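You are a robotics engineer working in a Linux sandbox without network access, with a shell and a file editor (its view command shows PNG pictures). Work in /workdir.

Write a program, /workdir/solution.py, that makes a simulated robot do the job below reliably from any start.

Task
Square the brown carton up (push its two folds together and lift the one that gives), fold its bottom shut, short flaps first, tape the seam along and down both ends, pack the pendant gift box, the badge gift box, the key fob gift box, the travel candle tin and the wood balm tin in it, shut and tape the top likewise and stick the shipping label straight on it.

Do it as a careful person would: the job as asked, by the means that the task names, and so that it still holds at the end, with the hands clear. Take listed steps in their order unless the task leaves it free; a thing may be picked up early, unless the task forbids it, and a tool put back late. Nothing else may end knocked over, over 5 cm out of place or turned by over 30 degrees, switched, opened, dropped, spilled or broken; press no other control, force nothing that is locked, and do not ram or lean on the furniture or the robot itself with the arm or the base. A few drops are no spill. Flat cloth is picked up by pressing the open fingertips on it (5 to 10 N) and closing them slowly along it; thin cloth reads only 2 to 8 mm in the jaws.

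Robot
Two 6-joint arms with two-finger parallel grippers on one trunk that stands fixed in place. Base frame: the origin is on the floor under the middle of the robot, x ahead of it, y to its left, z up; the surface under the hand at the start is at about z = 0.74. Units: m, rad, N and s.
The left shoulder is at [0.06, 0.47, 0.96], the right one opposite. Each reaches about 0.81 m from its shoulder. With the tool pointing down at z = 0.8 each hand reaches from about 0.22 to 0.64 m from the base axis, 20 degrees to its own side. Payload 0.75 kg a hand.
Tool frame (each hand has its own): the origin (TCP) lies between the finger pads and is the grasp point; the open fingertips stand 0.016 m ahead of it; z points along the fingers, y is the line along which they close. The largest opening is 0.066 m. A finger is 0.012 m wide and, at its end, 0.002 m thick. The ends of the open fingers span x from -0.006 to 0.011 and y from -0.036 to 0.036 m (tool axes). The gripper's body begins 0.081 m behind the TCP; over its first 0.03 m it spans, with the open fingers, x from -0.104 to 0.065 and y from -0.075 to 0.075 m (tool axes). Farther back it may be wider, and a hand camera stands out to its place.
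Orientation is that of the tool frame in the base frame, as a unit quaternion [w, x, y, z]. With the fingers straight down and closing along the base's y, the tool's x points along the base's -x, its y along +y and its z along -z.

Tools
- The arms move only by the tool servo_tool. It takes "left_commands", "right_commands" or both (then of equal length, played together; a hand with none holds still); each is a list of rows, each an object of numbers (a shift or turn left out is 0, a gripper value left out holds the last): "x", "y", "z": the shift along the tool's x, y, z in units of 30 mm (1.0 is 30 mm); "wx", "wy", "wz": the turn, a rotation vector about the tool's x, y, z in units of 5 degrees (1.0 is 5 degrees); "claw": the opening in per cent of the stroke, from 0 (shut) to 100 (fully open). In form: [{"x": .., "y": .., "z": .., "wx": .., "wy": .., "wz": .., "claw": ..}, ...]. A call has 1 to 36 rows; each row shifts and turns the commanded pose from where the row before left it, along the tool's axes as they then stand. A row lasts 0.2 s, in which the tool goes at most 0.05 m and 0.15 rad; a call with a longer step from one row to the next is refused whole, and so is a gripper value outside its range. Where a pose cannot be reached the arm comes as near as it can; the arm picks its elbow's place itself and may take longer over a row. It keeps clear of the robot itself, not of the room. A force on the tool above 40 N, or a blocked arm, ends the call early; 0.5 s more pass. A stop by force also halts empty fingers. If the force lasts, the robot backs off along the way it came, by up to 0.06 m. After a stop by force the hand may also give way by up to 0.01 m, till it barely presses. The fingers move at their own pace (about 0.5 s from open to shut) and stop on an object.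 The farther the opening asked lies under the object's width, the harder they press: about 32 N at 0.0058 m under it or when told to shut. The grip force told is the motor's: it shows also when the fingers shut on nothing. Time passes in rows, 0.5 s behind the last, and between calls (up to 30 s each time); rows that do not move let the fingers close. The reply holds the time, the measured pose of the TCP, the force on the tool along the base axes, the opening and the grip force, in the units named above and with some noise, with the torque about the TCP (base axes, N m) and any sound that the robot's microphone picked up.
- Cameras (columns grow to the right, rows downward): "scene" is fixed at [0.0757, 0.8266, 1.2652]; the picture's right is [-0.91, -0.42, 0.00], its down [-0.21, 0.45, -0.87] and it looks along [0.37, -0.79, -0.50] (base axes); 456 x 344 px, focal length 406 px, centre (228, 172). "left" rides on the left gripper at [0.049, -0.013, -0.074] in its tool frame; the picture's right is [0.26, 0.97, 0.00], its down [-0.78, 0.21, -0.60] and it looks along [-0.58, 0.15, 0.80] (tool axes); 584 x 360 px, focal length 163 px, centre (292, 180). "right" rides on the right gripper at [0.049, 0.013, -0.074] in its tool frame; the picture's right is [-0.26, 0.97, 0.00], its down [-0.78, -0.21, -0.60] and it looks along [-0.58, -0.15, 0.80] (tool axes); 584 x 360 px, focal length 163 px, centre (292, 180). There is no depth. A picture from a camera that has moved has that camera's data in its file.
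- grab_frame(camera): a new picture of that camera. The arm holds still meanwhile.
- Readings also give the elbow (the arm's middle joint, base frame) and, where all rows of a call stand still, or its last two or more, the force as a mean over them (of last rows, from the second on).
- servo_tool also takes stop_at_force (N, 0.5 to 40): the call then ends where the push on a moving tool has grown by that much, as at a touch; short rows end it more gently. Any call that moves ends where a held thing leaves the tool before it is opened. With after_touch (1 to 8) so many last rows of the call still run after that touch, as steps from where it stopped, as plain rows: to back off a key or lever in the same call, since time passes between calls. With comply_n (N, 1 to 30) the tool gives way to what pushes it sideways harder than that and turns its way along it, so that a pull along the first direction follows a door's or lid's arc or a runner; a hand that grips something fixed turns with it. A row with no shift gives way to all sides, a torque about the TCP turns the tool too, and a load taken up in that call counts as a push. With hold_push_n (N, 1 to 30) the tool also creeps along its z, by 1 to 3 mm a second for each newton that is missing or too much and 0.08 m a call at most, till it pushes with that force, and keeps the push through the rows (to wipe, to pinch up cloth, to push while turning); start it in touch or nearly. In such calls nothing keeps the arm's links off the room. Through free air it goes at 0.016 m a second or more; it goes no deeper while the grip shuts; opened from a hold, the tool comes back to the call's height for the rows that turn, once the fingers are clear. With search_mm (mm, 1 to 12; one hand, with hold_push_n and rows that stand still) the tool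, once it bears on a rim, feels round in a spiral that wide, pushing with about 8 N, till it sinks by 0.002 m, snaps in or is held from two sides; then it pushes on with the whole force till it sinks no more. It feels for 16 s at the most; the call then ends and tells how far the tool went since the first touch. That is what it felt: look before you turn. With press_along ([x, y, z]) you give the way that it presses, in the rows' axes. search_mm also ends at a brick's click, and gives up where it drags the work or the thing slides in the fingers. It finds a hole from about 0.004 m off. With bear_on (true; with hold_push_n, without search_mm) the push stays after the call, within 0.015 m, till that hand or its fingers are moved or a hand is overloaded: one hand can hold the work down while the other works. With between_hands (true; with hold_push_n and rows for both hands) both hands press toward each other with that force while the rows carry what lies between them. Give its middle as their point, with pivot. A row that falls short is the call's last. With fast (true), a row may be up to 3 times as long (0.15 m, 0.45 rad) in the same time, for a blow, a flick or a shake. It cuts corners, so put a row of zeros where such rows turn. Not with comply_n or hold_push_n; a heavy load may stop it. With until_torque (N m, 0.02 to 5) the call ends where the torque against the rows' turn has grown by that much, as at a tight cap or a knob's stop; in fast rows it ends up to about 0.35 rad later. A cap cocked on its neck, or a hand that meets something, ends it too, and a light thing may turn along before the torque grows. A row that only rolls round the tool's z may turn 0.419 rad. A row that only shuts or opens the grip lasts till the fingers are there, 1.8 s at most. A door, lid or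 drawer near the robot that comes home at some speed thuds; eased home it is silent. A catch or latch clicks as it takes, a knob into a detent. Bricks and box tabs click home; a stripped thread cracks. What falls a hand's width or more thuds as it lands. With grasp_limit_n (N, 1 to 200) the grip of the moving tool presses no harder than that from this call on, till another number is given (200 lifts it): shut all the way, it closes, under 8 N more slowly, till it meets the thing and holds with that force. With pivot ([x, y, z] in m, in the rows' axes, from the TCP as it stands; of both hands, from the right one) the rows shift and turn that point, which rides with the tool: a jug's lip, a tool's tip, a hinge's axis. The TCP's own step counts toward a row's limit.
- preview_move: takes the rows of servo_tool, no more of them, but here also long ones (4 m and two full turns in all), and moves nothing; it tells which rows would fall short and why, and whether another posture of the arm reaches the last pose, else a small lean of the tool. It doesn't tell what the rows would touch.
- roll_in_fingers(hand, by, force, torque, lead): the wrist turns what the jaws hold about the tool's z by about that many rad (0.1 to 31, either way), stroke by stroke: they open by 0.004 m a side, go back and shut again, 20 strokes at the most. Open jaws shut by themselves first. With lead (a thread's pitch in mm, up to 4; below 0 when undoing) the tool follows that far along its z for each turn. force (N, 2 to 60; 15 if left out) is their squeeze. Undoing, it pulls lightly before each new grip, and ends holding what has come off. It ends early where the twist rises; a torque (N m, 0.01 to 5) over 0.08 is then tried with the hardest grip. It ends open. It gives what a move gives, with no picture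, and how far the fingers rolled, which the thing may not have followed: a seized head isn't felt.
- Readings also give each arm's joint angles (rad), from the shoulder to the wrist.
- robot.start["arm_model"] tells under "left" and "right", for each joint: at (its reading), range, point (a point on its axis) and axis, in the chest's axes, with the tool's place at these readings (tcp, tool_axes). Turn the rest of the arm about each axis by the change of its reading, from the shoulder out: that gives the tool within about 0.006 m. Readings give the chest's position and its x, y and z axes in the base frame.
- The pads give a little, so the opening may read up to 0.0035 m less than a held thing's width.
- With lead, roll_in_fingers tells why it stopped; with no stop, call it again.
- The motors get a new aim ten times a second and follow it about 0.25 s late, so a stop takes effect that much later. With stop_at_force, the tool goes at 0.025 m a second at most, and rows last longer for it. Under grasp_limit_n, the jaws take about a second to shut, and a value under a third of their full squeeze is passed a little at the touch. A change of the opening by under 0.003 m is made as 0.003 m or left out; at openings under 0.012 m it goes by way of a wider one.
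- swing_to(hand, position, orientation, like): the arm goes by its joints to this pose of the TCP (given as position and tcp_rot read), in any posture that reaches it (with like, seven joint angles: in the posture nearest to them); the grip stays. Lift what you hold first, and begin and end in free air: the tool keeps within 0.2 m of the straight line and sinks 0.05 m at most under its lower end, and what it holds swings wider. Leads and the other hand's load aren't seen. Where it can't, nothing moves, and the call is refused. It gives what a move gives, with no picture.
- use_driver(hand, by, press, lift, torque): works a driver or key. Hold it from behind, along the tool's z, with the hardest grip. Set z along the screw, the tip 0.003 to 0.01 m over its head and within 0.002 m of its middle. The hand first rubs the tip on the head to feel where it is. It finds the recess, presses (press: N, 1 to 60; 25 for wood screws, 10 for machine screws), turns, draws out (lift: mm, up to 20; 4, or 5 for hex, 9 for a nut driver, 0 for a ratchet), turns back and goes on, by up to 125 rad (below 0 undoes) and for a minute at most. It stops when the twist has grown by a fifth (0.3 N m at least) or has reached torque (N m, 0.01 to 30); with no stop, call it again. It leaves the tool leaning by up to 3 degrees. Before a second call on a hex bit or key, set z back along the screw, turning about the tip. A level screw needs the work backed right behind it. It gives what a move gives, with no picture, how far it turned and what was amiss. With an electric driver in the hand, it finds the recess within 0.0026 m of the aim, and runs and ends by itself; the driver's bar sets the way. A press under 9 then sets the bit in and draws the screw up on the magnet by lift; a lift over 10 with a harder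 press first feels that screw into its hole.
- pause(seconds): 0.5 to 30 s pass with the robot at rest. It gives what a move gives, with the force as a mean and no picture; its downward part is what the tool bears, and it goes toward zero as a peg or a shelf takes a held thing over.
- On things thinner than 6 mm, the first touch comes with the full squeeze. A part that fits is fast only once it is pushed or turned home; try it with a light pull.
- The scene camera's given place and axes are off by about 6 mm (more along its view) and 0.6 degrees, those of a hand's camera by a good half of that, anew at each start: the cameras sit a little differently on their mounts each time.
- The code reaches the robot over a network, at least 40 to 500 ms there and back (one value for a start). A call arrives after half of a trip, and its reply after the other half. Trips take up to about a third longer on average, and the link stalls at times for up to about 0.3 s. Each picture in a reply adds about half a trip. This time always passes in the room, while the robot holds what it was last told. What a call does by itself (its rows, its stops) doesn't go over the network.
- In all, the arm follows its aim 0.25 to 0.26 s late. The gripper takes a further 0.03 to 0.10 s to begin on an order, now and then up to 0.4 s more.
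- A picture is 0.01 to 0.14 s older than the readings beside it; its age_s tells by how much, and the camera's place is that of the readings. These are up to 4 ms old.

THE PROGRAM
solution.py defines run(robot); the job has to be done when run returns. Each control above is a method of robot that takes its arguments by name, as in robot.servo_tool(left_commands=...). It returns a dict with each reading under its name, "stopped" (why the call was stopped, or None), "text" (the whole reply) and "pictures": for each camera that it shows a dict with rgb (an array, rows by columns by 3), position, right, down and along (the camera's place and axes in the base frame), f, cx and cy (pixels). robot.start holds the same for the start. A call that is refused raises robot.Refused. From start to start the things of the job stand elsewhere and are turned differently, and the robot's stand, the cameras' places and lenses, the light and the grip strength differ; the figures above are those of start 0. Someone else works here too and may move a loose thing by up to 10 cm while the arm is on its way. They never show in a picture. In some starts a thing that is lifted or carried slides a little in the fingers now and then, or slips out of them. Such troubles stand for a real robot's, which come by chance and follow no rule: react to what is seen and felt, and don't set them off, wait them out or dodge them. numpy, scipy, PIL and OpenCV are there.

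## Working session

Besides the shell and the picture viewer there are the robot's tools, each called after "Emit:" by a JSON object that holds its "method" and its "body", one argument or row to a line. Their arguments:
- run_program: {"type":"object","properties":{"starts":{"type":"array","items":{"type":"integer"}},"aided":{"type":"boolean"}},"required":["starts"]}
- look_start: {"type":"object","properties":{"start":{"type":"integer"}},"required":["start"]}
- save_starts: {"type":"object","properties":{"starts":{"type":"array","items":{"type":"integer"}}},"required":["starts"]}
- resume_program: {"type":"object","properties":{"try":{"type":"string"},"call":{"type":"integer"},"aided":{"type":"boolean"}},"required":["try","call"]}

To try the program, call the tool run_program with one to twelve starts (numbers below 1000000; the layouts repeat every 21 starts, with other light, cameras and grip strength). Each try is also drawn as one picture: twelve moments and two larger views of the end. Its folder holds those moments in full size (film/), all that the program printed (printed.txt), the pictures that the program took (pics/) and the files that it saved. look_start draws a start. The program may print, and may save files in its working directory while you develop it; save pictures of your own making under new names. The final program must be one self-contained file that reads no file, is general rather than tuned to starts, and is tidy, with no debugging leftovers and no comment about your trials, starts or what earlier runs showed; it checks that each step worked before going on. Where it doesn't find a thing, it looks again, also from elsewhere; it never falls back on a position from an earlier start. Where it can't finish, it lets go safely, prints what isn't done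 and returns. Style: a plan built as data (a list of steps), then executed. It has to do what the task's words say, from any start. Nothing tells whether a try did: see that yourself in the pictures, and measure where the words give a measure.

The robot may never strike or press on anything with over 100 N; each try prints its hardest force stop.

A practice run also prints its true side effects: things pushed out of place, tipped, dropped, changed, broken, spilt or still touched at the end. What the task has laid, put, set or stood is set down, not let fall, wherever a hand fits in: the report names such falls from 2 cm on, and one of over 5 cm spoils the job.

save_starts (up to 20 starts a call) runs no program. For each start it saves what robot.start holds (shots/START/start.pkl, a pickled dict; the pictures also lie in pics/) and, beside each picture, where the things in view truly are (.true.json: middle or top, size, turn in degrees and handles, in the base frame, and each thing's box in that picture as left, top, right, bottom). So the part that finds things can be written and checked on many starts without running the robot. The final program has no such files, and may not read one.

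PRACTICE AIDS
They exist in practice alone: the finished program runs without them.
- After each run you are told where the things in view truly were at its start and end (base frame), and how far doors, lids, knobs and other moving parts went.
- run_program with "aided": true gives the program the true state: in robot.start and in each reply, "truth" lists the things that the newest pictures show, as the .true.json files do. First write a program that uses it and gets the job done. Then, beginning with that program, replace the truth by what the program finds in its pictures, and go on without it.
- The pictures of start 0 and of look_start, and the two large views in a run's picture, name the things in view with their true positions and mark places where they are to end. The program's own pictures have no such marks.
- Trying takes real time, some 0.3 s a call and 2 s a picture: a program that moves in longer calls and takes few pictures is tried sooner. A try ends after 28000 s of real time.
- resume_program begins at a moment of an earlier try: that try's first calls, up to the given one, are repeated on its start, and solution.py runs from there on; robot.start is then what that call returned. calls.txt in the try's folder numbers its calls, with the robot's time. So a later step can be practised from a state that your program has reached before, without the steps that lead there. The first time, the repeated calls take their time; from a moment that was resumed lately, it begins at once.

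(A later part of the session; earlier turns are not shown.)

Emit:
{"method": "run_program", "body": {
  "starts": [25,26,27,28,34,35,36,37,38,39,44,41],
  "aided": true
}}

```text
start 25: the program ran to its end; ended at 1132 s after 729 calls; force stops 0; side effects: none; picture: runs/109_start25/film.png
truly, at the start (base frame, m): brown carton middle [0.425, 0.105, 0.742], turned -90.0 degrees; pendant gift box middle [0.31, 0.295, 0.753], turned -86.0 degrees; brown carton inside top [0.38, 0.105, 0.818], turned -90.0 degrees; badge gift box middle [0.315, 0.39, 0.756], turned -96.0 degrees; key fob gift box middle [0.395, 0.3, 0.751], turned -93.0 degrees; travel candle tin middle [0.405, 0.4, 0.759], turned -90.0 degrees; wood balm tin middle [0.435, -0.39, 0.752], turned -90.0 degrees; shipping label middle [0.54, 0.34, 0.815], turned -90.0 degrees; brown carton back bottom flap middle [0.336, -0.045, 0.751], turned to 0.0 degrees (shut 90.0, open 0.0); brown carton back wall middle [0.425, -0.045, 0.751], turned to 178.0 degrees (shut 90.0, open 0.0); brown carton front bottom flap middle [0.336, 0.105, 0.742], turned to 0.0 degrees (shut 90.0, open 0.0); brown carton left bottom flap middle [0.34, 0.14, 0.748], turned to 0.0 degrees (shut 90.0, open 0.0); label feeder middle [0.566, 0.34, 0.777], turned -90.0 degrees; brown carton left wall middle [0.425, 0.14, 0.748], turned to 2.0 degrees (shut 90.0, open 0.0); brown carton back top flap middle [0.514, -0.045, 0.751], turned to 0.0 degrees (shut 90.0, open 0.0); brown carton left top flap middle [0.51, 0.14, 0.748], turned to 0.0 degrees (shut 90.0, open 0.0)
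truly, at the end (base frame, m): brown carton middle [0.462, -0.031, 0.792], turned -43.0 degrees; shipping label middle [0.435, -0.068, 0.845], turned -133.0 degrees; red tape gun middle [0.453, -0.281, 0.769], turned 6.0 degrees; label feeder middle [0.566, 0.34, 0.777], turned -90.0 degrees; brown carton back top flap middle [0.387, -0.12, 0.843], turned to 90.4 degrees (shut 90.0, open 0.0); brown carton back wall middle [0.361, -0.148, 0.792], turned to 92.6 degrees (shut 90.0, open 0.0); brown carton front top flap middle [0.436, -0.059, 0.843], turned to 90.5 degrees (shut 90.0, open 0.0); brown carton left top flap middle [0.359, -0.038, 0.834], turned to 98.1 degrees (shut 90.0, open 0.0)
truly, parts that move: brown carton back bottom flap turns from 90 (shut) to 0 (open) degrees: 0 at the start, 0 to 90.5 on the way, 90.3 at the end; brown carton back wall turns from 90 (shut) to 0 (open) degrees: 178 at the start, 45 to 178 on the way, 92.6 at the end; brown carton front bottom flap turns from 90 (shut) to 0 (open) degrees: 0 at the start, 0 to 90.5 on the way, 90.2 at the end; brown carton left bottom flap turns from 90 (shut) to 0 (open) degrees: 0 at the start, 0 to 172 on the way, 92.2 at the end; brown carton left wall turns from 90 (shut) to 0 (open) degrees: 2 at the start, 2 to 135 on the way, 87.4 at the end; brown carton back top flap turns from 90 (shut) to 0 (open) degrees: 0 at the start, -79.6 to 90.6 on the way, 90.4 at the end; brown carton left top flap turns from 90 (shut) to 0 (open) degrees: 0 at the start, 0 to 172 on the way, 98.1 at the end; brown carton front top flap turns from 90 (shut) to 0 (open) degrees: 0 at the start, -76.5 to 90.5 on the way, 90.5 at the end
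 [0] m0.98 m0.98 h8.7 span 2 m0.96 [1] >> 82  front [0.424, -0.014, 0.742] yaw -2.0 tilt 0 est [417.5 -13.8 742. ] -2.4 77 w 77.7
 z1,1 m0.95 [2] >> 97  c 387,1,866 y-1 e -6,-1,-0 0.3 w 88.7
 m0.95 [3] >> 116  c 412,-85,866 y46 e -5,4,-0 0.4 w 88.5 lb 96
 | -9 -11 -9 -8(-5)(-5)(-4) 9 /(-4)(-3) 8 12 / m0.92 [4]R44/f3/g21.8 R26/f4/g21.8 R7/f3/g21.8 R7/f4/g22.1 R26/f3/g22.1 R44/f3/g22.1  m0.85 [5] m0.92 [6] z2,3 m0.85 [7] z2,3 m0.86 [8] >> 328  c 370,47,792 y-0 e -7,-2,1 -0.9 w 87.5 lb 92
 m0.86 [9]   low 0.93 1 m0.75   shows 0.77 I penda t 0 36,-2,-35 [10]   low 0.68 0 m0.82   shows 0.90 I badge t 0 -36,-2,-32 [11]   low 0.68 1 m0.79   shows 0.81 I key f t 0 -25,-2,-5 [12]   low 1.00 0 m0.76   shows 0.93 I trave t 0 40,-2,-3 [13]   low 0.93 0 m0.83   shows 0.72 I wood  t 0 -18,5,18 [14] >> 483  c 369,45,792 y-1 e -7,0,1 -0.7 w 87.5 lb 92 ft -37 bt -39
    # 491 STOP row 1 (right hand): the held thing left the tool; the commanded pose is no
    # 494 STOP row 1 (left hand): the held thing left the tool; the commanded pose is now
 m0.90 [15] >> 508  c 420,-84,792 y45 e -5,4,0 -0.9 w 87.5 lb 92 ft -37 bt -39 rb 94
 | / / m0.86 [16]R44/f3/g21.8 R28/f2/g21.8 R9/f3/g21.8 R6/f5/g21.8 R26/f4/g21.8 R43/f4/g22.1  m0.92 [17]   feeder 0.93 m0.96   hanging [ 0.4  4.8  0.2 -0.4] 0.69
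   hanging [-0.6 -0.2 -0.1 -4.8] 1.00
 [18]   lying [ 1.8 -0.4  0.2] 1.00
 m0.91   lying [ 2.1 -0.7  0.2] 1.00
   L 728  435,-68,845 yaw -133.0 tilt 0 size 76,114,0 z 844,845 feeder 566,340,777 -90.0 tip 351,155,1029 miss 1,0,-1 F -4,3,-1 g66.0
 [19] >> 729  c 412,-90,792 y48 e -5,3,1 -0.7 w 87.4

start 26: the program ran to its end; ended at 1333 s after 746 calls; force stops 0; side effects: none; picture: runs/109_start26/film.png
truly, at the start (base frame, m): brown carton middle [0.425, 0.105, 0.742], turned -90.0 degrees; pendant gift box middle [0.31, 0.295, 0.753], turned -86.0 degrees; brown carton inside top [0.38, 0.105, 0.818], turned -90.0 degrees; badge gift box middle [0.315, 0.39, 0.756], turned -96.0 degrees; key fob gift box middle [0.395, 0.3, 0.751], turned -93.0 degrees; travel candle tin middle [0.405, 0.4, 0.759], turned -90.0 degrees; wood balm tin middle [0.435, -0.39, 0.752], turned -90.0 degrees; shipping label middle [0.54, 0.34, 0.815], turned -90.0 degrees; brown carton back bottom flap middle [0.336, -0.045, 0.751], turned to 0.0 degrees (shut 90.0, open 0.0); label feeder middle [0.566, 0.34, 0.777], turned -90.0 degrees; brown carton front bottom flap middle [0.336, 0.105, 0.742], turned to 0.0 degrees (shut 90.0, open 0.0); brown carton back wall middle [0.425, -0.045, 0.751], turned to 178.0 degrees (shut 90.0, open 0.0); brown carton left bottom flap middle [0.34, 0.14, 0.748], turned to 0.0 degrees (shut 90.0, open 0.0); brown carton left wall middle [0.425, 0.14, 0.748], turned to 2.0 degrees (shut 90.0, open 0.0); brown carton left top flap middle [0.51, 0.14, 0.748], turned to 0.0 degrees (shut 90.0, open 0.0); brown carton back top flap middle [0.514, -0.045, 0.751], turned to 0.0 degrees (shut 90.0, open 0.0)
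truly, at the end (base frame, m): brown carton middle [0.454, -0.031, 0.792], turned -44.0 degrees; shipping label middle [0.427, -0.065, 0.845], turned -133.0 degrees; red tape gun middle [0.451, -0.284, 0.769], turned 5.0 degrees; label feeder middle [0.566, 0.34, 0.777], turned -90.0 degrees; brown carton back wall middle [0.352, -0.147, 0.792], turned to 92.5 degrees (shut 90.0, open 0.0); brown carton back top flap middle [0.379, -0.119, 0.843], turned to 90.3 degrees (shut 90.0, open 0.0); brown carton right wall middle [0.484, -0.166, 0.792], turned to 87.5 degrees (shut 90.0, open 0.0); brown carton front top flap middle [0.427, -0.059, 0.843], turned to 90.5 degrees (shut 90.0, open 0.0); brown carton left top flap middle [0.35, -0.037, 0.834], turned to 97.8 degrees (shut 90.0, open 0.0)
truly, parts that move: brown carton back bottom flap turns from 90 (shut) to 0 (open) degrees: 0 at the start, 0 to 90.5 on the way, 90 at the end; brown carton front bottom flap turns from 90 (shut) to 0 (open) degrees: 0 at the start, 0 to 90.5 on the way, 90.1 at the end; brown carton back wall turns from 90 (shut) to 0 (open) degrees: 178 at the start, 45 to 178 on the way, 92.5 at the end; brown carton left bottom flap turns from 90 (shut) to 0 (open) degrees: 0 at the start, 0 to 172 on the way, 93.6 at the end; brown carton left wall turns from 90 (shut) to 0 (open) degrees: 2 at the start, 2 to 135 on the way, 87.5 at the end; brown carton left top flap turns from 90 (shut) to 0 (open) degrees: 0 at the start, 0 to 172 on the way, 97.8 at the end; brown carton back top flap turns from 90 (shut) to 0 (open) degrees: 0 at the start, -79.5 to 90.5 on the way, 90.3 at the end; brown carton front top flap turns from 90 (shut) to 0 (open) degrees: 0 at the start, -73.3 to 90.5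 on the way, 90.5 at the end
 [0] m1.01 m1.02 h5.8 h6.1 h6.5 span 1 m0.99 [1] >> 91  front [0.419, -0.015, 0.742] yaw -3.0 tilt 0 est [421.9 -10.7 742. ] -2.5 79 w 79.5
 z0,2 m1.05 [2] >> 104  c 380,-3,866 y-0 e 3,3,-0 0.5 w 89.4
    # 112 STOP row 1 (left hand): the held thing left the tool; the commanded pose is now
 m0.95 [3] >> 126  c 405,-88,866 y46 e 6,1,-0 0.4 w 88.9
 | 9 -9 -8 / / m0.90 [4]R42/f5/g22.0 R27/f3/g22.0 R15/f1/g22.0 6/f5/g22.6 R6/f7/g24.2 24/f7/g24.8 27/f9/g25.7 26/f11/g26.7 R43/f3/g24.2  m0.92 [5] m0.96 [6] z2,1 m0.91 [7] z1,2 m0.88 [8] >> 358  c 360,44,792 y-1 e 3,4,1 -0.6 w 87.6 lb 94
 m0.89 [9]   low 0.96 0 m0.71   shows 0.81 I penda t 0 36,-2,-35 [10]   low 0.68 0 m0.67   shows 0.90 I badge t 0 -35,-1,-32 [11]   low 0.72 1 m0.63   shows 0.79 I key f t 0 -26,-0,-5 [12]   low 1.03 1 m0.70   shows 0.89 I trave t 0 37,-1,-3 [13]   low 0.87 0 m0.81   shows 0.79 I wood  t 0 -18,6,18 [14] >> 508  c 360,43,792 y-1 e 1,6,1 -0.6 w 87.6 lb 94 ft -36 bt -39
 m0.88 [15] >> 527  c 409,-86,792 y46 e 6,1,0 -0.6 w 87.6 lb 94 ft -36 bt -39 rb 94 rt 96
 | / 13 15 -10 / m0.95 [16]R50/f1/g22.0 R29/f3/g22.0 R7/f3/g22.0 R5/f5/g22.3 R26/f4/g22.3 R44/f4/g22.6  m0.93 [17]   feeder 0.93 m0.97   hanging [-0.1  1.9  0.1 -3.6] 1.00
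 [18]   lying [2.  1.9 0.2] 1.00
 m0.92   lying [2.5 0.3 0.3] 1.00
   L 745  427,-65,845 yaw -133.0 tilt 0 size 76,114,0 z 844,845 feeder 566,340,777 -90.0 tip 350,157,1029 miss 0,-2,-1 F -3,3,-1 g65.4
 [19] >> 746  c 403,-89,792 y47 e 6,0,1 -0.2 w 87.5 rt 96

start 27: the program ran to its end; ended at 1056 s after 721 calls; force stops 0; side effects: none; picture: runs/109_start27/film.png
truly, at the start (base frame, m): brown carton middle [0.425, 0.105, 0.742], turned -90.0 degrees; pendant gift box middle [0.31, 0.295, 0.753], turned -86.0 degrees; brown carton inside top [0.38, 0.105, 0.818], turned -90.0 degrees; badge gift box middle [0.315, 0.39, 0.756], turned -96.0 degrees; key fob gift box middle [0.395, 0.3, 0.751], turned -93.0 degrees; travel candle tin middle [0.405, 0.4, 0.759], turned -90.0 degrees; wood balm tin middle [0.435, -0.39, 0.752], turned -90.0 degrees; shipping label middle [0.54, 0.34, 0.815], turned -90.0 degrees; brown carton back bottom flap middle [0.336, -0.045, 0.751], turned to 0.0 degrees (shut 90.0, open 0.0); brown carton front bottom flap middle [0.336, 0.105, 0.742], turned to 0.0 degrees (shut 90.0, open 0.0); brown carton left bottom flap middle [0.34, 0.14, 0.748], turned to 0.0 degrees (shut 90.0, open 0.0); brown carton back wall middle [0.425, -0.045, 0.751], turned to 178.0 degrees (shut 90.0, open 0.0); brown carton left wall middle [0.425, 0.14, 0.748], turned to 2.0 degrees (shut 90.0, open 0.0); label feeder middle [0.566, 0.34, 0.777], turned -90.0 degrees; brown carton back top flap middle [0.514, -0.045, 0.751], turned to 0.0 degrees (shut 90.0, open 0.0); brown carton front top flap middle [0.514, 0.105, 0.742], turned to 0.0 degrees (shut 90.0, open 0.0)
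truly, at the end (base frame, m): brown carton middle [0.454, -0.029, 0.792], turned -42.0 degrees; shipping label middle [0.425, -0.068, 0.845], turned -132.0 degrees; red tape gun middle [0.452, -0.282, 0.769], turned 5.0 degrees; label feeder middle [0.566, 0.34, 0.777], turned -90.0 degrees; brown carton back top flap middle [0.381, -0.119, 0.843], turned to 90.3 degrees (shut 90.0, open 0.0); brown carton back wall middle [0.355, -0.147, 0.792], turned to 92.6 degrees (shut 90.0, open 0.0); brown carton right wall middle [0.487, -0.164, 0.792], turned to 87.4 degrees (shut 90.0, open 0.0); brown carton front top flap middle [0.428, -0.058, 0.843], turned to 90.5 degrees (shut 90.0, open 0.0); brown carton left top flap middle [0.351, -0.037, 0.834], turned to 97.2 degrees (shut 90.0, open 0.0)
truly, parts that move: brown carton back bottom flap turns from 90 (shut) to 0 (open) degrees: 0 at the start, 0 to 90.6 on the way, 90 at the end; brown carton front bottom flap turns from 90 (shut) to 0 (open) degrees: 0 at the start, 0 to 90.6 on the way, 90.3 at the end; brown carton left bottom flap turns from 90 (shut) to 0 (open) degrees: 0 at the start, 0 to 172 on the way, 93.9 at the end; brown carton back wall turns from 90 (shut) to 0 (open) degrees: 178 at the start, 45 to 178 on the way, 92.6 at the end; brown carton left wall turns from 90 (shut) to 0 (open) degrees: 2 at the start, 2 to 135 on the way, 87.4 at the end; brown carton back top flap turns from 90 (shut) to 0 (open) degrees: 0 at the start, -80.3 to 90.4 on the way, 90.3 at the end; brown carton front top flap turns from 90 (shut) to 0 (open) degrees: 0 at the start, -77 to 90.5 on the way, 90.5 at the end; brown carton left top flap turns from 90 (shut) to 0 (open) degrees: 0 at the start, 0 to 172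 on the way, 97.2 at the end
 [0] m0.99 m0.99 h8.8 span 4 m0.97 [1] >> 81  front [0.419, -0.013, 0.742] yaw -2.0 tilt 0 est [419.4 -13.  742. ] -2.1 77 w 77.0
 z1,3 m0.99 [2] >> 96  c 382,0,866 y1 e 1,-2,-0 0.6 w 87.8
 m0.96 [3] >> 115  c 407,-85,866 y47 e -0,-1,-0 0.8 w 87.3 lb 111 rb 111
 | -11 -10(-4)(-4)(-3) / 12 / m0.95 [4]R43/f3/g21.8 R26/f4/g21.8 R15/f1/g21.8 R6/f4/g21.8 R27/f4/g21.8 R43/f4/g22.2  m0.94 [5] m0.95 [6] z2,4 m0.90 [7] z1,3 m0.86 [8] >> 327  c 363,46,792 y-1 e 1,-1,1 -0.9 w 87.5 lb 94
 m0.86 [9]   low 0.78 0 m0.75   shows 0.78 I penda t 0 37,-4,-35 [10]   low 0.59 1 m0.80   shows 0.87 I badge t 0 -38,-1,-32 [11]   low 0.71 1 m0.76   shows 0.79 I key f t 0 -28,-1,-5 [12]   low 1.00 0 m0.77   shows 0.89 I trave t 0 41,-1,-3 [13]   low 0.87 0 m0.86   shows 0.78 I wood  t 0 -21,4,18 [14] >> 485  c 362,44,792 y-1 e 0,-0,1 -0.9 w 87.5 lb 94 ft -37 bt -39
    # 493 STOP row 1 (right hand): the held thing left the tool; the commanded pose is no
 m0.89 [15] >> 507  c 413,-82,792 y47 e 0,-1,1 -1.0 w 87.5 ft -37 bt -39 rb 94 rt 95
 | / / m0.89 [16]R43/f3/g21.8 23/f11/g22.6 R6/f3/g21.8 R8/f1/g21.8 R25/f5/g21.8 R44/f3/g21.8  m0.91 [17]   feeder 0.94 m0.99   hanging [ 0.4 -0.  -0.4 -5.8] 1.00
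 [18]   lying [ 0.1 -2.  -0.6] 1.00
 m0.91   lying [ 0.5 -4.4 -0.1] 0.89
   L 720  425,-68,845 yaw -132.0 tilt 0 size 76,114,0 z 844,845 feeder 566,340,777 -90.0 tip 351,155,1031 miss 1,-0,1 F -3,3,-2 g65.5
 [19] >> 721  c 404,-88,792 y48 e -0,-2,1 -0.6 w 87.4 rt 94

start 28: the program ran to its end; ended at 1115 s after 716 calls; force stops 0; side effects: none; picture: runs/109_start28/film.png
truly, at the start (base frame, m): brown carton middle [0.425, 0.105, 0.742], turned -90.0 degrees; pendant gift box middle [0.31, 0.295, 0.753], turned -86.0 degrees; brown carton inside top [0.38, 0.105, 0.818], turned -90.0 degrees; badge gift box middle [0.315, 0.39, 0.756], turned -96.0 degrees; key fob gift box middle [0.395, 0.3, 0.751], turned -93.0 degrees; travel candle tin middle [0.405, 0.4, 0.759], turned -90.0 degrees; wood balm tin middle [0.435, -0.39, 0.752], turned -90.0 degrees; shipping label middle [0.54, 0.34, 0.815], turned -90.0 degrees; brown carton back bottom flap middle [0.336, -0.045, 0.751], turned to 0.0 degrees (shut 90.0, open 0.0); brown carton back wall middle [0.425, -0.045, 0.751], turned to 178.0 degrees (shut 90.0, open 0.0); brown carton front bottom flap middle [0.336, 0.105, 0.742], turned to 0.0 degrees (shut 90.0, open 0.0); label feeder middle [0.566, 0.34, 0.777], turned -90.0 degrees; brown carton left bottom flap middle [0.34, 0.14, 0.748], turned to 0.0 degrees (shut 90.0, open 0.0); brown carton left wall middle [0.425, 0.14, 0.748], turned to 2.0 degrees (shut 90.0, open 0.0); brown carton back top flap middle [0.514, -0.045, 0.751], turned to 0.0 degrees (shut 90.0, open 0.0); brown carton front top flap middle [0.514, 0.105, 0.742], turned to 0.0 degrees (shut 90.0, open 0.0)
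truly, at the end (base frame, m): brown carton middle [0.468, -0.024, 0.792], turned -45.0 degrees; shipping label middle [0.439, -0.058, 0.845], turned -135.0 degrees; red tape gun middle [0.456, -0.28, 0.769], turned 5.0 degrees; label feeder middle [0.566, 0.34, 0.777], turned -90.0 degrees; brown carton back wall middle [0.364, -0.137, 0.792], turned to 92.6 degrees (shut 90.0, open 0.0); brown carton back top flap middle [0.391, -0.11, 0.843], turned to 90.3 degrees (shut 90.0, open 0.0); brown carton right wall middle [0.495, -0.16, 0.792], turned to 87.4 degrees (shut 90.0, open 0.0); brown carton back bottom flap middle [0.391, -0.11, 0.742], turned to 90.0 degrees (shut 90.0, open 0.0); brown carton front top flap middle [0.441, -0.051, 0.843], turned to 90.4 degrees (shut 90.0, open 0.0); brown carton left top flap middle [0.365, -0.027, 0.836], turned to 95.1 degrees (shut 90.0, open 0.0)
truly, parts that move: brown carton back bottom flap turns from 90 (shut) to 0 (open) degrees: 0 at the start, 0 to 90.5 on the way, 90 at the end; brown carton back wall turns from 90 (shut) to 0 (open) degrees: 178 at the start, 45 to 178 on the way, 92.6 at the end; brown carton front bottom flap turns from 90 (shut) to 0 (open) degrees: 0 at the start, 0 to 90.5 on the way, 90.2 at the end; brown carton left bottom flap turns from 90 (shut) to 0 (open) degrees: 0 at the start, 0 to 172 on the way, 91.1 at the end; brown carton left wall turns from 90 (shut) to 0 (open) degrees: 2 at the start, 2 to 135 on the way, 87.4 at the end; brown carton back top flap turns from 90 (shut) to 0 (open) degrees: 0 at the start, -81.5 to 90.5 on the way, 90.3 at the end; brown carton front top flap turns from 90 (shut) to 0 (open) degrees: 0 at the start, -79 to 90.5 on the way, 90.4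 at the end; brown carton left top flap turns from 90 (shut) to 0 (open) degrees: 0 at the start, 0 to 172 on the way, 95.1 at the end
 [0] m0.97 m0.97 h5.0 h9.0 h7.6 span 3 m0.95 [1] >> 91  front [0.429, -0.011, 0.742] yaw -2.0 tilt 0 est [425.7  -9.9 742. ] -2.1 77 w 78.0
 z1,2 m0.97 [2] >> 104  c 384,-0,866 y1 e -3,-0,-0 -0.5 w 89.2
 m0.94 [3] >> 123  c 411,-85,866 y47 e -2,3,-0 -0.0 w 88.8 lb 96
 | -10 -9(-4)(-3)(-3) / 11 / m0.91 [4]R43/f4/g21.7 R26/f3/g22.0 R4/f4/g22.0 R7/f4/g22.0 R25/f4/g22.0 R43/f4/g22.2  m0.84 [5] m0.95 m0.92 [6] z2,4 m0.87 [7] z2,2 m0.84 [8] >> 334  c 364,47,792 y-0 e -3,0,1 -1.3 w 87.5 lb 93
 m0.83 [9]   low 0.97 0 m0.79   shows 0.81 I penda t 0 37,-2,-35 [10]   low 0.75 0 m0.78   shows 0.78 I badge t 0 -37,3,-32 [11]   low 0.72 0 m0.76   shows 0.78 I key f t 0 -24,1,-5 [12]   low 1.03 1 m0.78   shows 0.85 I trave t 28 43,-3,6 [13]   low 0.90 0 m0.79   shows 0.75 I wood  t 0 -20,13,18 [14] >> 482  c 364,48,792 y-1 e -4,4,1 -1.1 w 87.5 lb 91 ft -38 bt -40
 m0.90 [15] >> 501  c 418,-81,792 y46 e -3,3,0 -1.3 w 87.5 lb 91 lt 95 ft -38 bt -40 rb 95 rt 96
 | / / m0.87 [16]R44/f3/g22.0 R27/f3/g22.0 R11/f3/g22.0 R7/f5/g22.0 R24/f4/g22.0 R44/f4/g22.0  m0.86 [17]   feeder 0.94 m0.95   hanging [ 1.9  2.3  0.7 -3.3] 1.00
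 [18]   lying [1.  1.2 0.4] 1.00
 m0.89   lying [ 2.2 -1.7  0.7] 1.00
   L 715  439,-58,845 yaw -135.0 tilt 0 size 76,114,0 z 844,845 feeder 566,340,777 -90.0 tip 348,160,1031 miss -2,-1,1 F -3,3,-1 g66.0
 [19] >> 716  c 416,-80,792 y46 e -2,4,1 -1.3 w 87.4 lt 95 rt 96

start 34: the program ran to its end; ended at 1494 s after 788 calls; force stops 0; side effects: none; picture: runs/109_start34/film.png
truly, at the start (base frame, m): brown carton middle [0.425, 0.105, 0.742], turned -90.0 degrees; pendant gift box middle [0.31, 0.295, 0.753], turned -86.0 degrees; brown carton inside top [0.38, 0.105, 0.818], turned -90.0 degrees; badge gift box middle [0.315, 0.39, 0.756], turned -96.0 degrees; key fob gift box middle [0.395, 0.3, 0.751], turned -93.0 degrees; travel candle tin middle [0.405, 0.4, 0.759], turned -90.0 degrees; shipping label middle [0.54, 0.34, 0.815], turned -90.0 degrees; brown carton back bottom flap middle [0.336, -0.045, 0.751], turned to 0.0 degrees (shut 90.0, open 0.0); brown carton right bottom flap middle [0.34, -0.08, 0.744], turned to -0.0 degrees (shut 90.0, open 0.0); label feeder middle [0.566, 0.34, 0.777], turned -90.0 degrees; brown carton back wall middle [0.425, -0.045, 0.751], turned to 178.0 degrees (shut 90.0, open 0.0); brown carton front bottom flap middle [0.336, 0.105, 0.742], turned to 0.0 degrees (shut 90.0, open 0.0); brown carton left bottom flap middle [0.34, 0.14, 0.748], turned to 0.0 degrees (shut 90.0, open 0.0); brown carton right wall middle [0.425, -0.08, 0.744], turned to 2.0 degrees (shut 90.0, open 0.0); brown carton left wall middle [0.425, 0.14, 0.748], turned to 2.0 degrees (shut 90.0, open 0.0); brown carton back top flap middle [0.514, -0.045, 0.751], turned to 0.0 degrees (shut 90.0, open 0.0)
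truly, at the end (base frame, m): brown carton middle [0.457, -0.018, 0.792], turned -43.0 degrees; shipping label middle [0.427, -0.055, 0.845], turned -133.0 degrees; red tape gun middle [0.456, -0.276, 0.769], turned 6.0 degrees; label feeder middle [0.566, 0.34, 0.777], turned -90.0 degrees; brown carton back wall middle [0.356, -0.134, 0.792], turned to 92.6 degrees (shut 90.0, open 0.0); brown carton back top flap middle [0.382, -0.107, 0.843], turned to 90.3 degrees (shut 90.0, open 0.0); brown carton right wall middle [0.488, -0.153, 0.792], turned to 87.4 degrees (shut 90.0, open 0.0); brown carton front top flap middle [0.431, -0.046, 0.843], turned to 90.5 degrees (shut 90.0, open 0.0); brown carton left top flap middle [0.354, -0.024, 0.833], turned to 98.9 degrees (shut 90.0, open 0.0)
truly, parts that move: brown carton back bottom flap turns from 90 (shut) to 0 (open) degrees: 0 at the start, 0 to 90.6 on the way, 90.4 at the end; brown carton right bottom flap turns from 90 (shut) to 0 (open) degrees: -0 at the start, -0 to 172 on the way, 95.9 at the end; brown carton back wall turns from 90 (shut) to 0 (open) degrees: 178 at the start, 45 to 178 on the way, 92.6 at the end; brown carton front bottom flap turns from 90 (shut) to 0 (open) degrees: 0 at the start, 0 to 90.6 on the way, 90.2 at the end; brown carton left bottom flap turns from 90 (shut) to 0 (open) degrees: 0 at the start, 0 to 172 on the way, 95.6 at the end; brown carton right wall turns from 90 (shut) to 0 (open) degrees: 2 at the start, 2 to 135 on the way, 87.4 at the end; brown carton left wall turns from 90 (shut) to 0 (open) degrees: 2 at the start, 2 to 135 on the way, 87.4 at the end; brown carton back top flap turns from 90 (shut) to 0 (open) degrees: 0 at the start, -81.3 to 90.6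 on the way, 90.3 at the end
 [0] m1.01 m1.03 h7.1 span 2 m0.96 [1] >> 84  front [0.411, -0.016, 0.742] yaw -6.0 tilt 0 est [413.9 -17.4 742. ] -6.8 79 w 79.4
 z3,1 m0.97 [2] >> 97  c 380,2,866 y-1 e 3,-1,-0 -0.2 w 91.5
    # 105 STOP row 1 (left hand): the held thing left the tool; the commanded pose is now
    # 106 STOP ft hand): the held thing left the tool; the commanded pose is now the meas
 m0.90 [3] >> 120  c 405,-85,866 y46 e 1,-2,-0 0.1 w 89.0 lb 99 rb 100
 | -8(-3)(-3) / / m0.90 [4]R43/f3/g21.9 R27/f2/g22.1 R15/f1/g22.1 6/f5/g22.8 R7/f5/g23.9 R26/f1/g23.9 43/f5/g24.8 R42/f5/g25.1  m0.86 [5] m0.90 m0.88 [6] z3,2 m0.82 [7] z2,4 m0.94 [8] >> 340  c 360,48,792 y-0 e 3,-2,0 -1.2 w 87.5 lb 96
 m0.89 [9]   low 0.76 1 m0.79   shows 0.68 I penda t 0 36,-8,-35 [10]   low 0.59 0 m0.84   shows 0.89 I badge t 0 -35,-6,-32 [11]   low 0.69 2 m0.81   shows 0.74 I key f t 0 -31,-2,-5 [12]   low 1.00 1 m0.84   shows 0.95 I trave t 0 40,-5,-3 [13]    # MOVED wood balm 475 435,-390,752 -90.0 -> 476 493,-384,752 -85.0
    # MOVED wood balm 476 493,-384,752 -85.0 -> 477 507,-382,752 -86.0
   low 0.00 0Could not pack the wood balm tin: the wood balm tin has been moved.
   FAILED at call 480 ['pack:1591', 'pick:1574']
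 >> 481  c 360,45,792 y-1 e 1,-4,1 -0.1 w 87.5 lb 96 ft -38 rb 96 bt -41
 m0.91   low 0.77 1 m0.88   shows 0.75 I wood  t 0 -17,4,18 [14] >> 532  c 360,45,792 y-1 e 3,-1,1 -1.0 w 87.5 lb 96 ft -38 bt -41
    # 540 STOP row 1 (right hand): the held thing left the tool; the commanded pose is no
 m0.87 [15] >> 554  c 410,-82,792 y47 e 1,-1,1 -0.8 w 87.5 lt 99 ft -38 rb 96 bt -41 rt 100
 | / / m0.85 [16]R48/f3/g22.1 R25/f3/g22.1 R10/f3/g22.1 8/f4/g22.5 6/f5/g23.2 R13/f5/g23.7 R26/f1/g23.7 R43/f4/g23.9  m0.85 [17]   feeder 0.91 m0.91   hanging [ 0.6  5.1  0.1 -4.1] 1.00
   hanging [-0.  -0.4  0.1 -2.6] 1.00
 [18]   lying [-0.5 -0.8  0.2] 1.00
 m0.83   lying [-0.4 -3.1  0.6] 1.00
   L 787  427,-55,845 yaw -133.0 tilt 0 size 76,114,0 z 844,845 feeder 566,340,777 -90.0 tip 351,160,1031 miss 1,-2,1 F -3,2,0 g66.0
 [19] >> 788  c 406,-76,792 y48 e 1,-2,1 -1.1 w 87.4 lt 99 rt 100

start 35: the program ran to its end; ended at 1123 s after 752 calls; force stops 0; side effects: none; picture: runs/109_start35/film.png
truly, at the start (base frame, m): brown carton middle [0.425, 0.105, 0.742], turned -90.0 degrees; pendant gift box middle [0.31, 0.295, 0.753], turned -86.0 degrees; brown carton inside top [0.38, 0.105, 0.818], turned -90.0 degrees; badge gift box middle [0.315, 0.39, 0.756], turned -96.0 degrees; key fob gift box middle [0.395, 0.3, 0.751], turned -93.0 degrees; travel candle tin middle [0.405, 0.4, 0.759], turned -90.0 degrees; wood balm tin middle [0.435, -0.39, 0.752], turned -90.0 degrees; shipping label middle [0.54, 0.34, 0.815], turned -90.0 degrees; brown carton back bottom flap middle [0.336, -0.045, 0.751], turned to 0.0 degrees (shut 90.0, open 0.0); brown carton back wall middle [0.425, -0.045, 0.751], turned to 178.0 degrees (shut 90.0, open 0.0);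 brown carton front bottom flap middle [0.336, 0.105, 0.742], turned to 0.0 degrees (shut 90.0, open 0.0); brown carton left bottom flap middle [0.34, 0.14, 0.748], turned to 0.0 degrees (shut 90.0, open 0.0); brown carton left wall middle [0.425, 0.14, 0.748], turned to 2.0 degrees (shut 90.0, open 0.0); brown carton back top flap middle [0.514, -0.045, 0.751], turned to 0.0 degrees (shut 90.0, open 0.0); label feeder middle [0.566, 0.34, 0.777], turned -90.0 degrees; brown carton front top flap middle [0.514, 0.105, 0.742], turned to 0.0 degrees (shut 90.0, open 0.0)
truly, at the end (base frame, m): brown carton middle [0.457, -0.028, 0.792], turned -43.0 degrees; shipping label middle [0.429, -0.066, 0.845], turned -132.0 degrees; red tape gun middle [0.457, -0.271, 0.769], turned 6.0 degrees; label feeder middle [0.566, 0.34, 0.777], turned -90.0 degrees; brown carton back wall middle [0.356, -0.144, 0.792], turned to 92.6 degrees (shut 90.0, open 0.0); brown carton back top flap middle [0.383, -0.117, 0.843], turned to 90.3 degrees (shut 90.0, open 0.0); brown carton front top flap middle [0.431, -0.056, 0.843], turned to 90.4 degrees (shut 90.0, open 0.0); brown carton left top flap middle [0.354, -0.035, 0.836], turned to 95.4 degrees (shut 90.0, open 0.0)
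truly, parts that move: brown carton back bottom flap turns from 90 (shut) to 0 (open) degrees: 0 at the start, 0 to 90.5 on the way, 90 at the end; brown carton back wall turns from 90 (shut) to 0 (open) degrees: 178 at the start, 45 to 178 on the way, 92.6 at the end; brown carton front bottom flap turns from 90 (shut) to 0 (open) degrees: 0 at the start, 0 to 90.5 on the way, 90.2 at the end; brown carton left bottom flap turns from 90 (shut) to 0 (open) degrees: 0 at the start, 0 to 172 on the way, 94.6 at the end; brown carton left wall turns from 90 (shut) to 0 (open) degrees: 2 at the start, 2 to 135 on the way, 87.4 at the end; brown carton back top flap turns from 90 (shut) to 0 (open) degrees: 0 at the start, -79.8 to 90.5 on the way, 90.3 at the end; brown carton front top flap turns from 90 (shut) to 0 (open) degrees: 0 at the start, -76.5 to 90.5 on the way, 90.4 at the end; brown carton left top flap turns from 90 (shut) to 0 (open) degrees: 0 at the start, 0 to 172 on the way, 95.4 at the end
 [0] m1.01 m1.01 h6.3 h9.0 h6.2 h6.2 h7.0 span 3 m0.96 [1] >> 101  front [0.414, -0.013, 0.742] yaw -4.0 tilt 0 est [415.9 -10.  742. ] -3.8 77 w 77.1
 z1,-0 m0.94 [2] >> 116  c 380,-1,866 y-1 e 2,2,-0 0.4 w 90.4
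    # 124 STOP row 1 (right hand): the held thing left the tool; the commanded pose is no
 m0.99 [3] >> 138  c 406,-89,866 y46 e 3,-1,-0 0.5 w 89.1 rb 96
 | / 10 10 10 / m0.87 [4]R43/f4/g22.0 R26/f3/g22.0 R12/f1/g22.0 5/f5/g22.7 4/f5/g23.5 R5/f7/g25.1 R26/f4/g24.9 R43/f4/g24.9  m0.90 [5] m0.93 [6] z2,1 m0.91 [7] z1,2 m0.90 [8] >> 358  c 365,46,792 y-0 e 1,1,1 -0.4 w 87.5 lb 95
 m0.85 [9]   low 0.97 0 m0.80   shows 0.79 I penda t 0 38,-0,-35 [10]   low 0.69 0 m0.71   shows 0.92 I badge t 0 -34,-0,-32 [11]   low 0.91 0 m0.64   shows 0.79 I key f t 0 -24,2,-5 [12]   low 1.03 0 m0.78   shows 0.97 I trave t 0 42,-0,-3 [13]   low 0.87 0 m0.71   shows 0.76 I wood  t 0 -17,9,18 [14] >> 505  c 366,46,792 y-1 e -0,5,1 -0.3 w 87.5 lb 95 ft -37 bt -39
    # 513 STOP row 1 (right hand): the held thing left the tool; the commanded pose is no
 m0.88 [15] >> 527  c 410,-86,792 y47 e 3,1,0 -0.7 w 87.5 lb 95 lt 96 ft -37 bt -39 rb 93 rt 96
 | / 13 11 -15 / m0.95 [16]R44/f3/g22.0 R29/f2/g22.0 R11/f1/g22.0 6/f5/g22.7 R6/f7/g24.4 R26/f4/g24.2 R48/f2/g24.2  m0.86 [17]   feeder 0.96 m0.90   hanging [ 1.1  6.6  0.7 -5.8] 1.00
   hanging [ 0.6 -4.1 -1.3 -0.9] 1.00
   hanging [-0.8  0.6  0.5 -1.7] 1.00
 [18]   lying [-1.  -0.8  0.7] 1.00
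 m0.92   lying [ 1.6 -2.2  1.2] 1.00
   L 751  429,-66,845 yaw -132.0 tilt 0 size 76,114,0 z 844,845 feeder 566,340,777 -90.0 tip 350,159,1031 miss 0,-0,1 F -4,2,-2 g65.6
 [19] >> 752  c 406,-86,792 y48 e 3,-0,1 -0.2 w 87.4 lt 95 rt 95

start 36: the program ran to its end; ended at 1095 s after 760 calls; force stops 0; side effects: none; picture: runs/109_start36/film.png
truly, at the start (base frame, m): brown carton middle [0.425, 0.105, 0.742], turned -90.0 degrees; pendant gift box middle [0.31, 0.295, 0.753], turned -86.0 degrees; brown carton inside top [0.38, 0.105, 0.818], turned -90.0 degrees; badge gift box middle [0.315, 0.39, 0.756], turned -96.0 degrees; key fob gift box middle [0.395, 0.3, 0.751], turned -93.0 degrees; travel candle tin middle [0.405, 0.4, 0.759], turned -90.0 degrees; wood balm tin middle [0.435, -0.39, 0.752], turned -90.0 degrees; shipping label middle [0.54, 0.34, 0.815], turned -90.0 degrees; brown carton back bottom flap middle [0.336, -0.045, 0.751], turned to 0.0 degrees (shut 90.0, open 0.0); brown carton back wall middle [0.425, -0.045, 0.751], turned to 178.0 degrees (shut 90.0, open 0.0); brown carton front bottom flap middle [0.336, 0.105, 0.742], turned to 0.0 degrees (shut 90.0, open 0.0); brown carton left bottom flap middle [0.34, 0.14, 0.748], turned to 0.0 degrees (shut 90.0, open 0.0); label feeder middle [0.566, 0.34, 0.777], turned -90.0 degrees; brown carton left wall middle [0.425, 0.14, 0.748], turned to 2.0 degrees (shut 90.0, open 0.0); brown carton back top flap middle [0.514, -0.045, 0.751], turned to 0.0 degrees (shut 90.0, open 0.0); brown carton front top flap middle [0.514, 0.105, 0.742], turned to 0.0 degrees (shut 90.0, open 0.0)
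truly, at the end (base frame, m): brown carton middle [0.457, -0.029, 0.792], turned -42.0 degrees; shipping label middle [0.429, -0.064, 0.845], turned -132.0 degrees; red tape gun middle [0.448, -0.282, 0.769], turned 6.0 degrees; label feeder middle [0.566, 0.34, 0.777], turned -90.0 degrees; brown carton back top flap middle [0.383, -0.118, 0.843], turned to 90.3 degrees (shut 90.0, open 0.0); brown carton back wall middle [0.358, -0.146, 0.792], turned to 92.4 degrees (shut 90.0, open 0.0); brown carton right wall middle [0.49, -0.163, 0.792], turned to 87.6 degrees (shut 90.0, open 0.0); brown carton front top flap middle [0.431, -0.057, 0.843], turned to 90.4 degrees (shut 90.0, open 0.0); brown carton left top flap middle [0.354, -0.037, 0.835], turned to 96.1 degrees (shut 90.0, open 0.0)
truly, parts that move: brown carton back bottom flap turns from 90 (shut) to 0 (open) degrees: 0 at the start, 0 to 90.5 on the way, 90 at the end; brown carton back wall turns from 90 (shut) to 0 (open) degrees: 178 at the start, 45 to 178 on the way, 92.4 at the end; brown carton front bottom flap turns from 90 (shut) to 0 (open) degrees: 0 at the start, 0 to 90.5 on the way, 90.2 at the end; brown carton left bottom flap turns from 90 (shut) to 0 (open) degrees: 0 at the start, 0 to 172 on the way, 91.8 at the end; brown carton left wall turns from 90 (shut) to 0 (open) degrees: 2 at the start, 2 to 135 on the way, 87.6 at the end; brown carton back top flap turns from 90 (shut) to 0 (open) degrees: 0 at the start, -78.5 to 90.5 on the way, 90.3 at the end; brown carton front top flap turns from 90 (shut) to 0 (open) degrees: 0 at the start, -75 to 90.5 on the way, 90.4 at the end; brown carton left top flap turns from 90 (shut) to 0 (open) degrees: 0 at the start, 0 to 172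 on the way, 96.1 at the end
 [0] m1.03 m1.04 h8.1 span 2 m0.96 [1] >> 81  front [0.42, -0.016, 0.742] yaw -5.0 tilt 0 est [418.5 -13.5 742. ] -4.7 78 w 78.5
 z1,0 m0.92 [2] >> 96  c 382,1,866 y-2 e -2,2,-0 0.3 w 91.2
 m0.87 [3] >> 115  c 409,-87,866 y47 e 0,2,-0 0.7 w 88.5 lb 95 rb 96
 | / 8 -8(-3)(-3) / m0.93 [4]R42/f4/g21.9 R28/f1/g21.9 R6/f4/g21.9 5/f5/g22.8 7/f5/g23.8 R7/f7/g25.3 R29/f1/g25.2 R43/f3/g25.2  m0.90 [5] m0.92 [6] z0,0 m0.90 [7] z-0,2 m0.90 [8] >> 336  c 367,45,792 y-1 e -2,1,0 -1.0 w 87.5 lb 92
 m0.91 [9]    # MOVED pendant g 347 310,295,753 -86.0 -> 348 290,307,753 -84.0
    # MOVED pendant g 348 290,307,753 -84.0 -> 349 273,317,753 -83.0
    # MOVED pendant g 349 273,317,753 -83.0 -> 350 265,321,753 -83.0
   low 1.00 0    # 358 TEXT left hand out of reach, approached as far as the arm can: row 4 (row 4: the arm would meet the robot's body; short by 0.004 m and 0.0 rad)
 m0.76   shows 0.80 I penda t 0 37,-2,-35 [10]   low 0.97 0 m0.82   shows 0.89 I badge t 0 -32,-0,-32 [11]   low 0.75 3 m0.78   shows 0.74 I key f t 0 -25,3,-5 [12]   low 1.00 0 m0.78   shows 0.93 I trave t 0 41,0,-3 [13]   low 0.83 0 m0.92   shows 0.73 I wood  t 0 -18,5,18 [14] >> 504  c 367,45,792 y-2 e -2,1,0 -0.8 w 87.5 lb 92 ft -36 bt -38 rb 93
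    # 512 STOP row 1 (right hand): the held thing left the tool; the commanded pose is no
    # 519 STOP row 3 (right hand): the held thing left the tool; the commanded pose is no
 m0.93 [15] >> 529  c 412,-87,792 y46 e 0,3,1 -0.4 w 87.5 lt 96 ft -36 bt -38 rb 92 rt 96
 | / 18 18 18 -28 / m0.85 [16]R50/f1/g21.9 R26/f3/g21.9 R9/f3/g21.9 7/f7/g23.6 R5/f9/g25.8 R31/f1/g25.8 R43/f4/g25.8  m0.86 [17]   feeder 0.94 m0.84   hanging [-1.4  5.9  0.5 -5.3] 1.00
   hanging [ 2.1 -0.1  0.2 -4.2] 0.88
 [18]   lying [ 3.  -0.6  0.2] 1.00
 m0.75   lying [ 3.2 -1.7  0.3] 1.00
   L 759  429,-64,845 yaw -132.0 tilt 0 size 76,114,0 z 844,845 feeder 566,340,777 -90.0 tip 352,158,1028 miss 2,-2,-2 F -4,4,-2 g66.0
 [19] >> 760  c 407,-88,792 y48 e -0,4,1 -0.6 w 87.6 lt 96 rt 96

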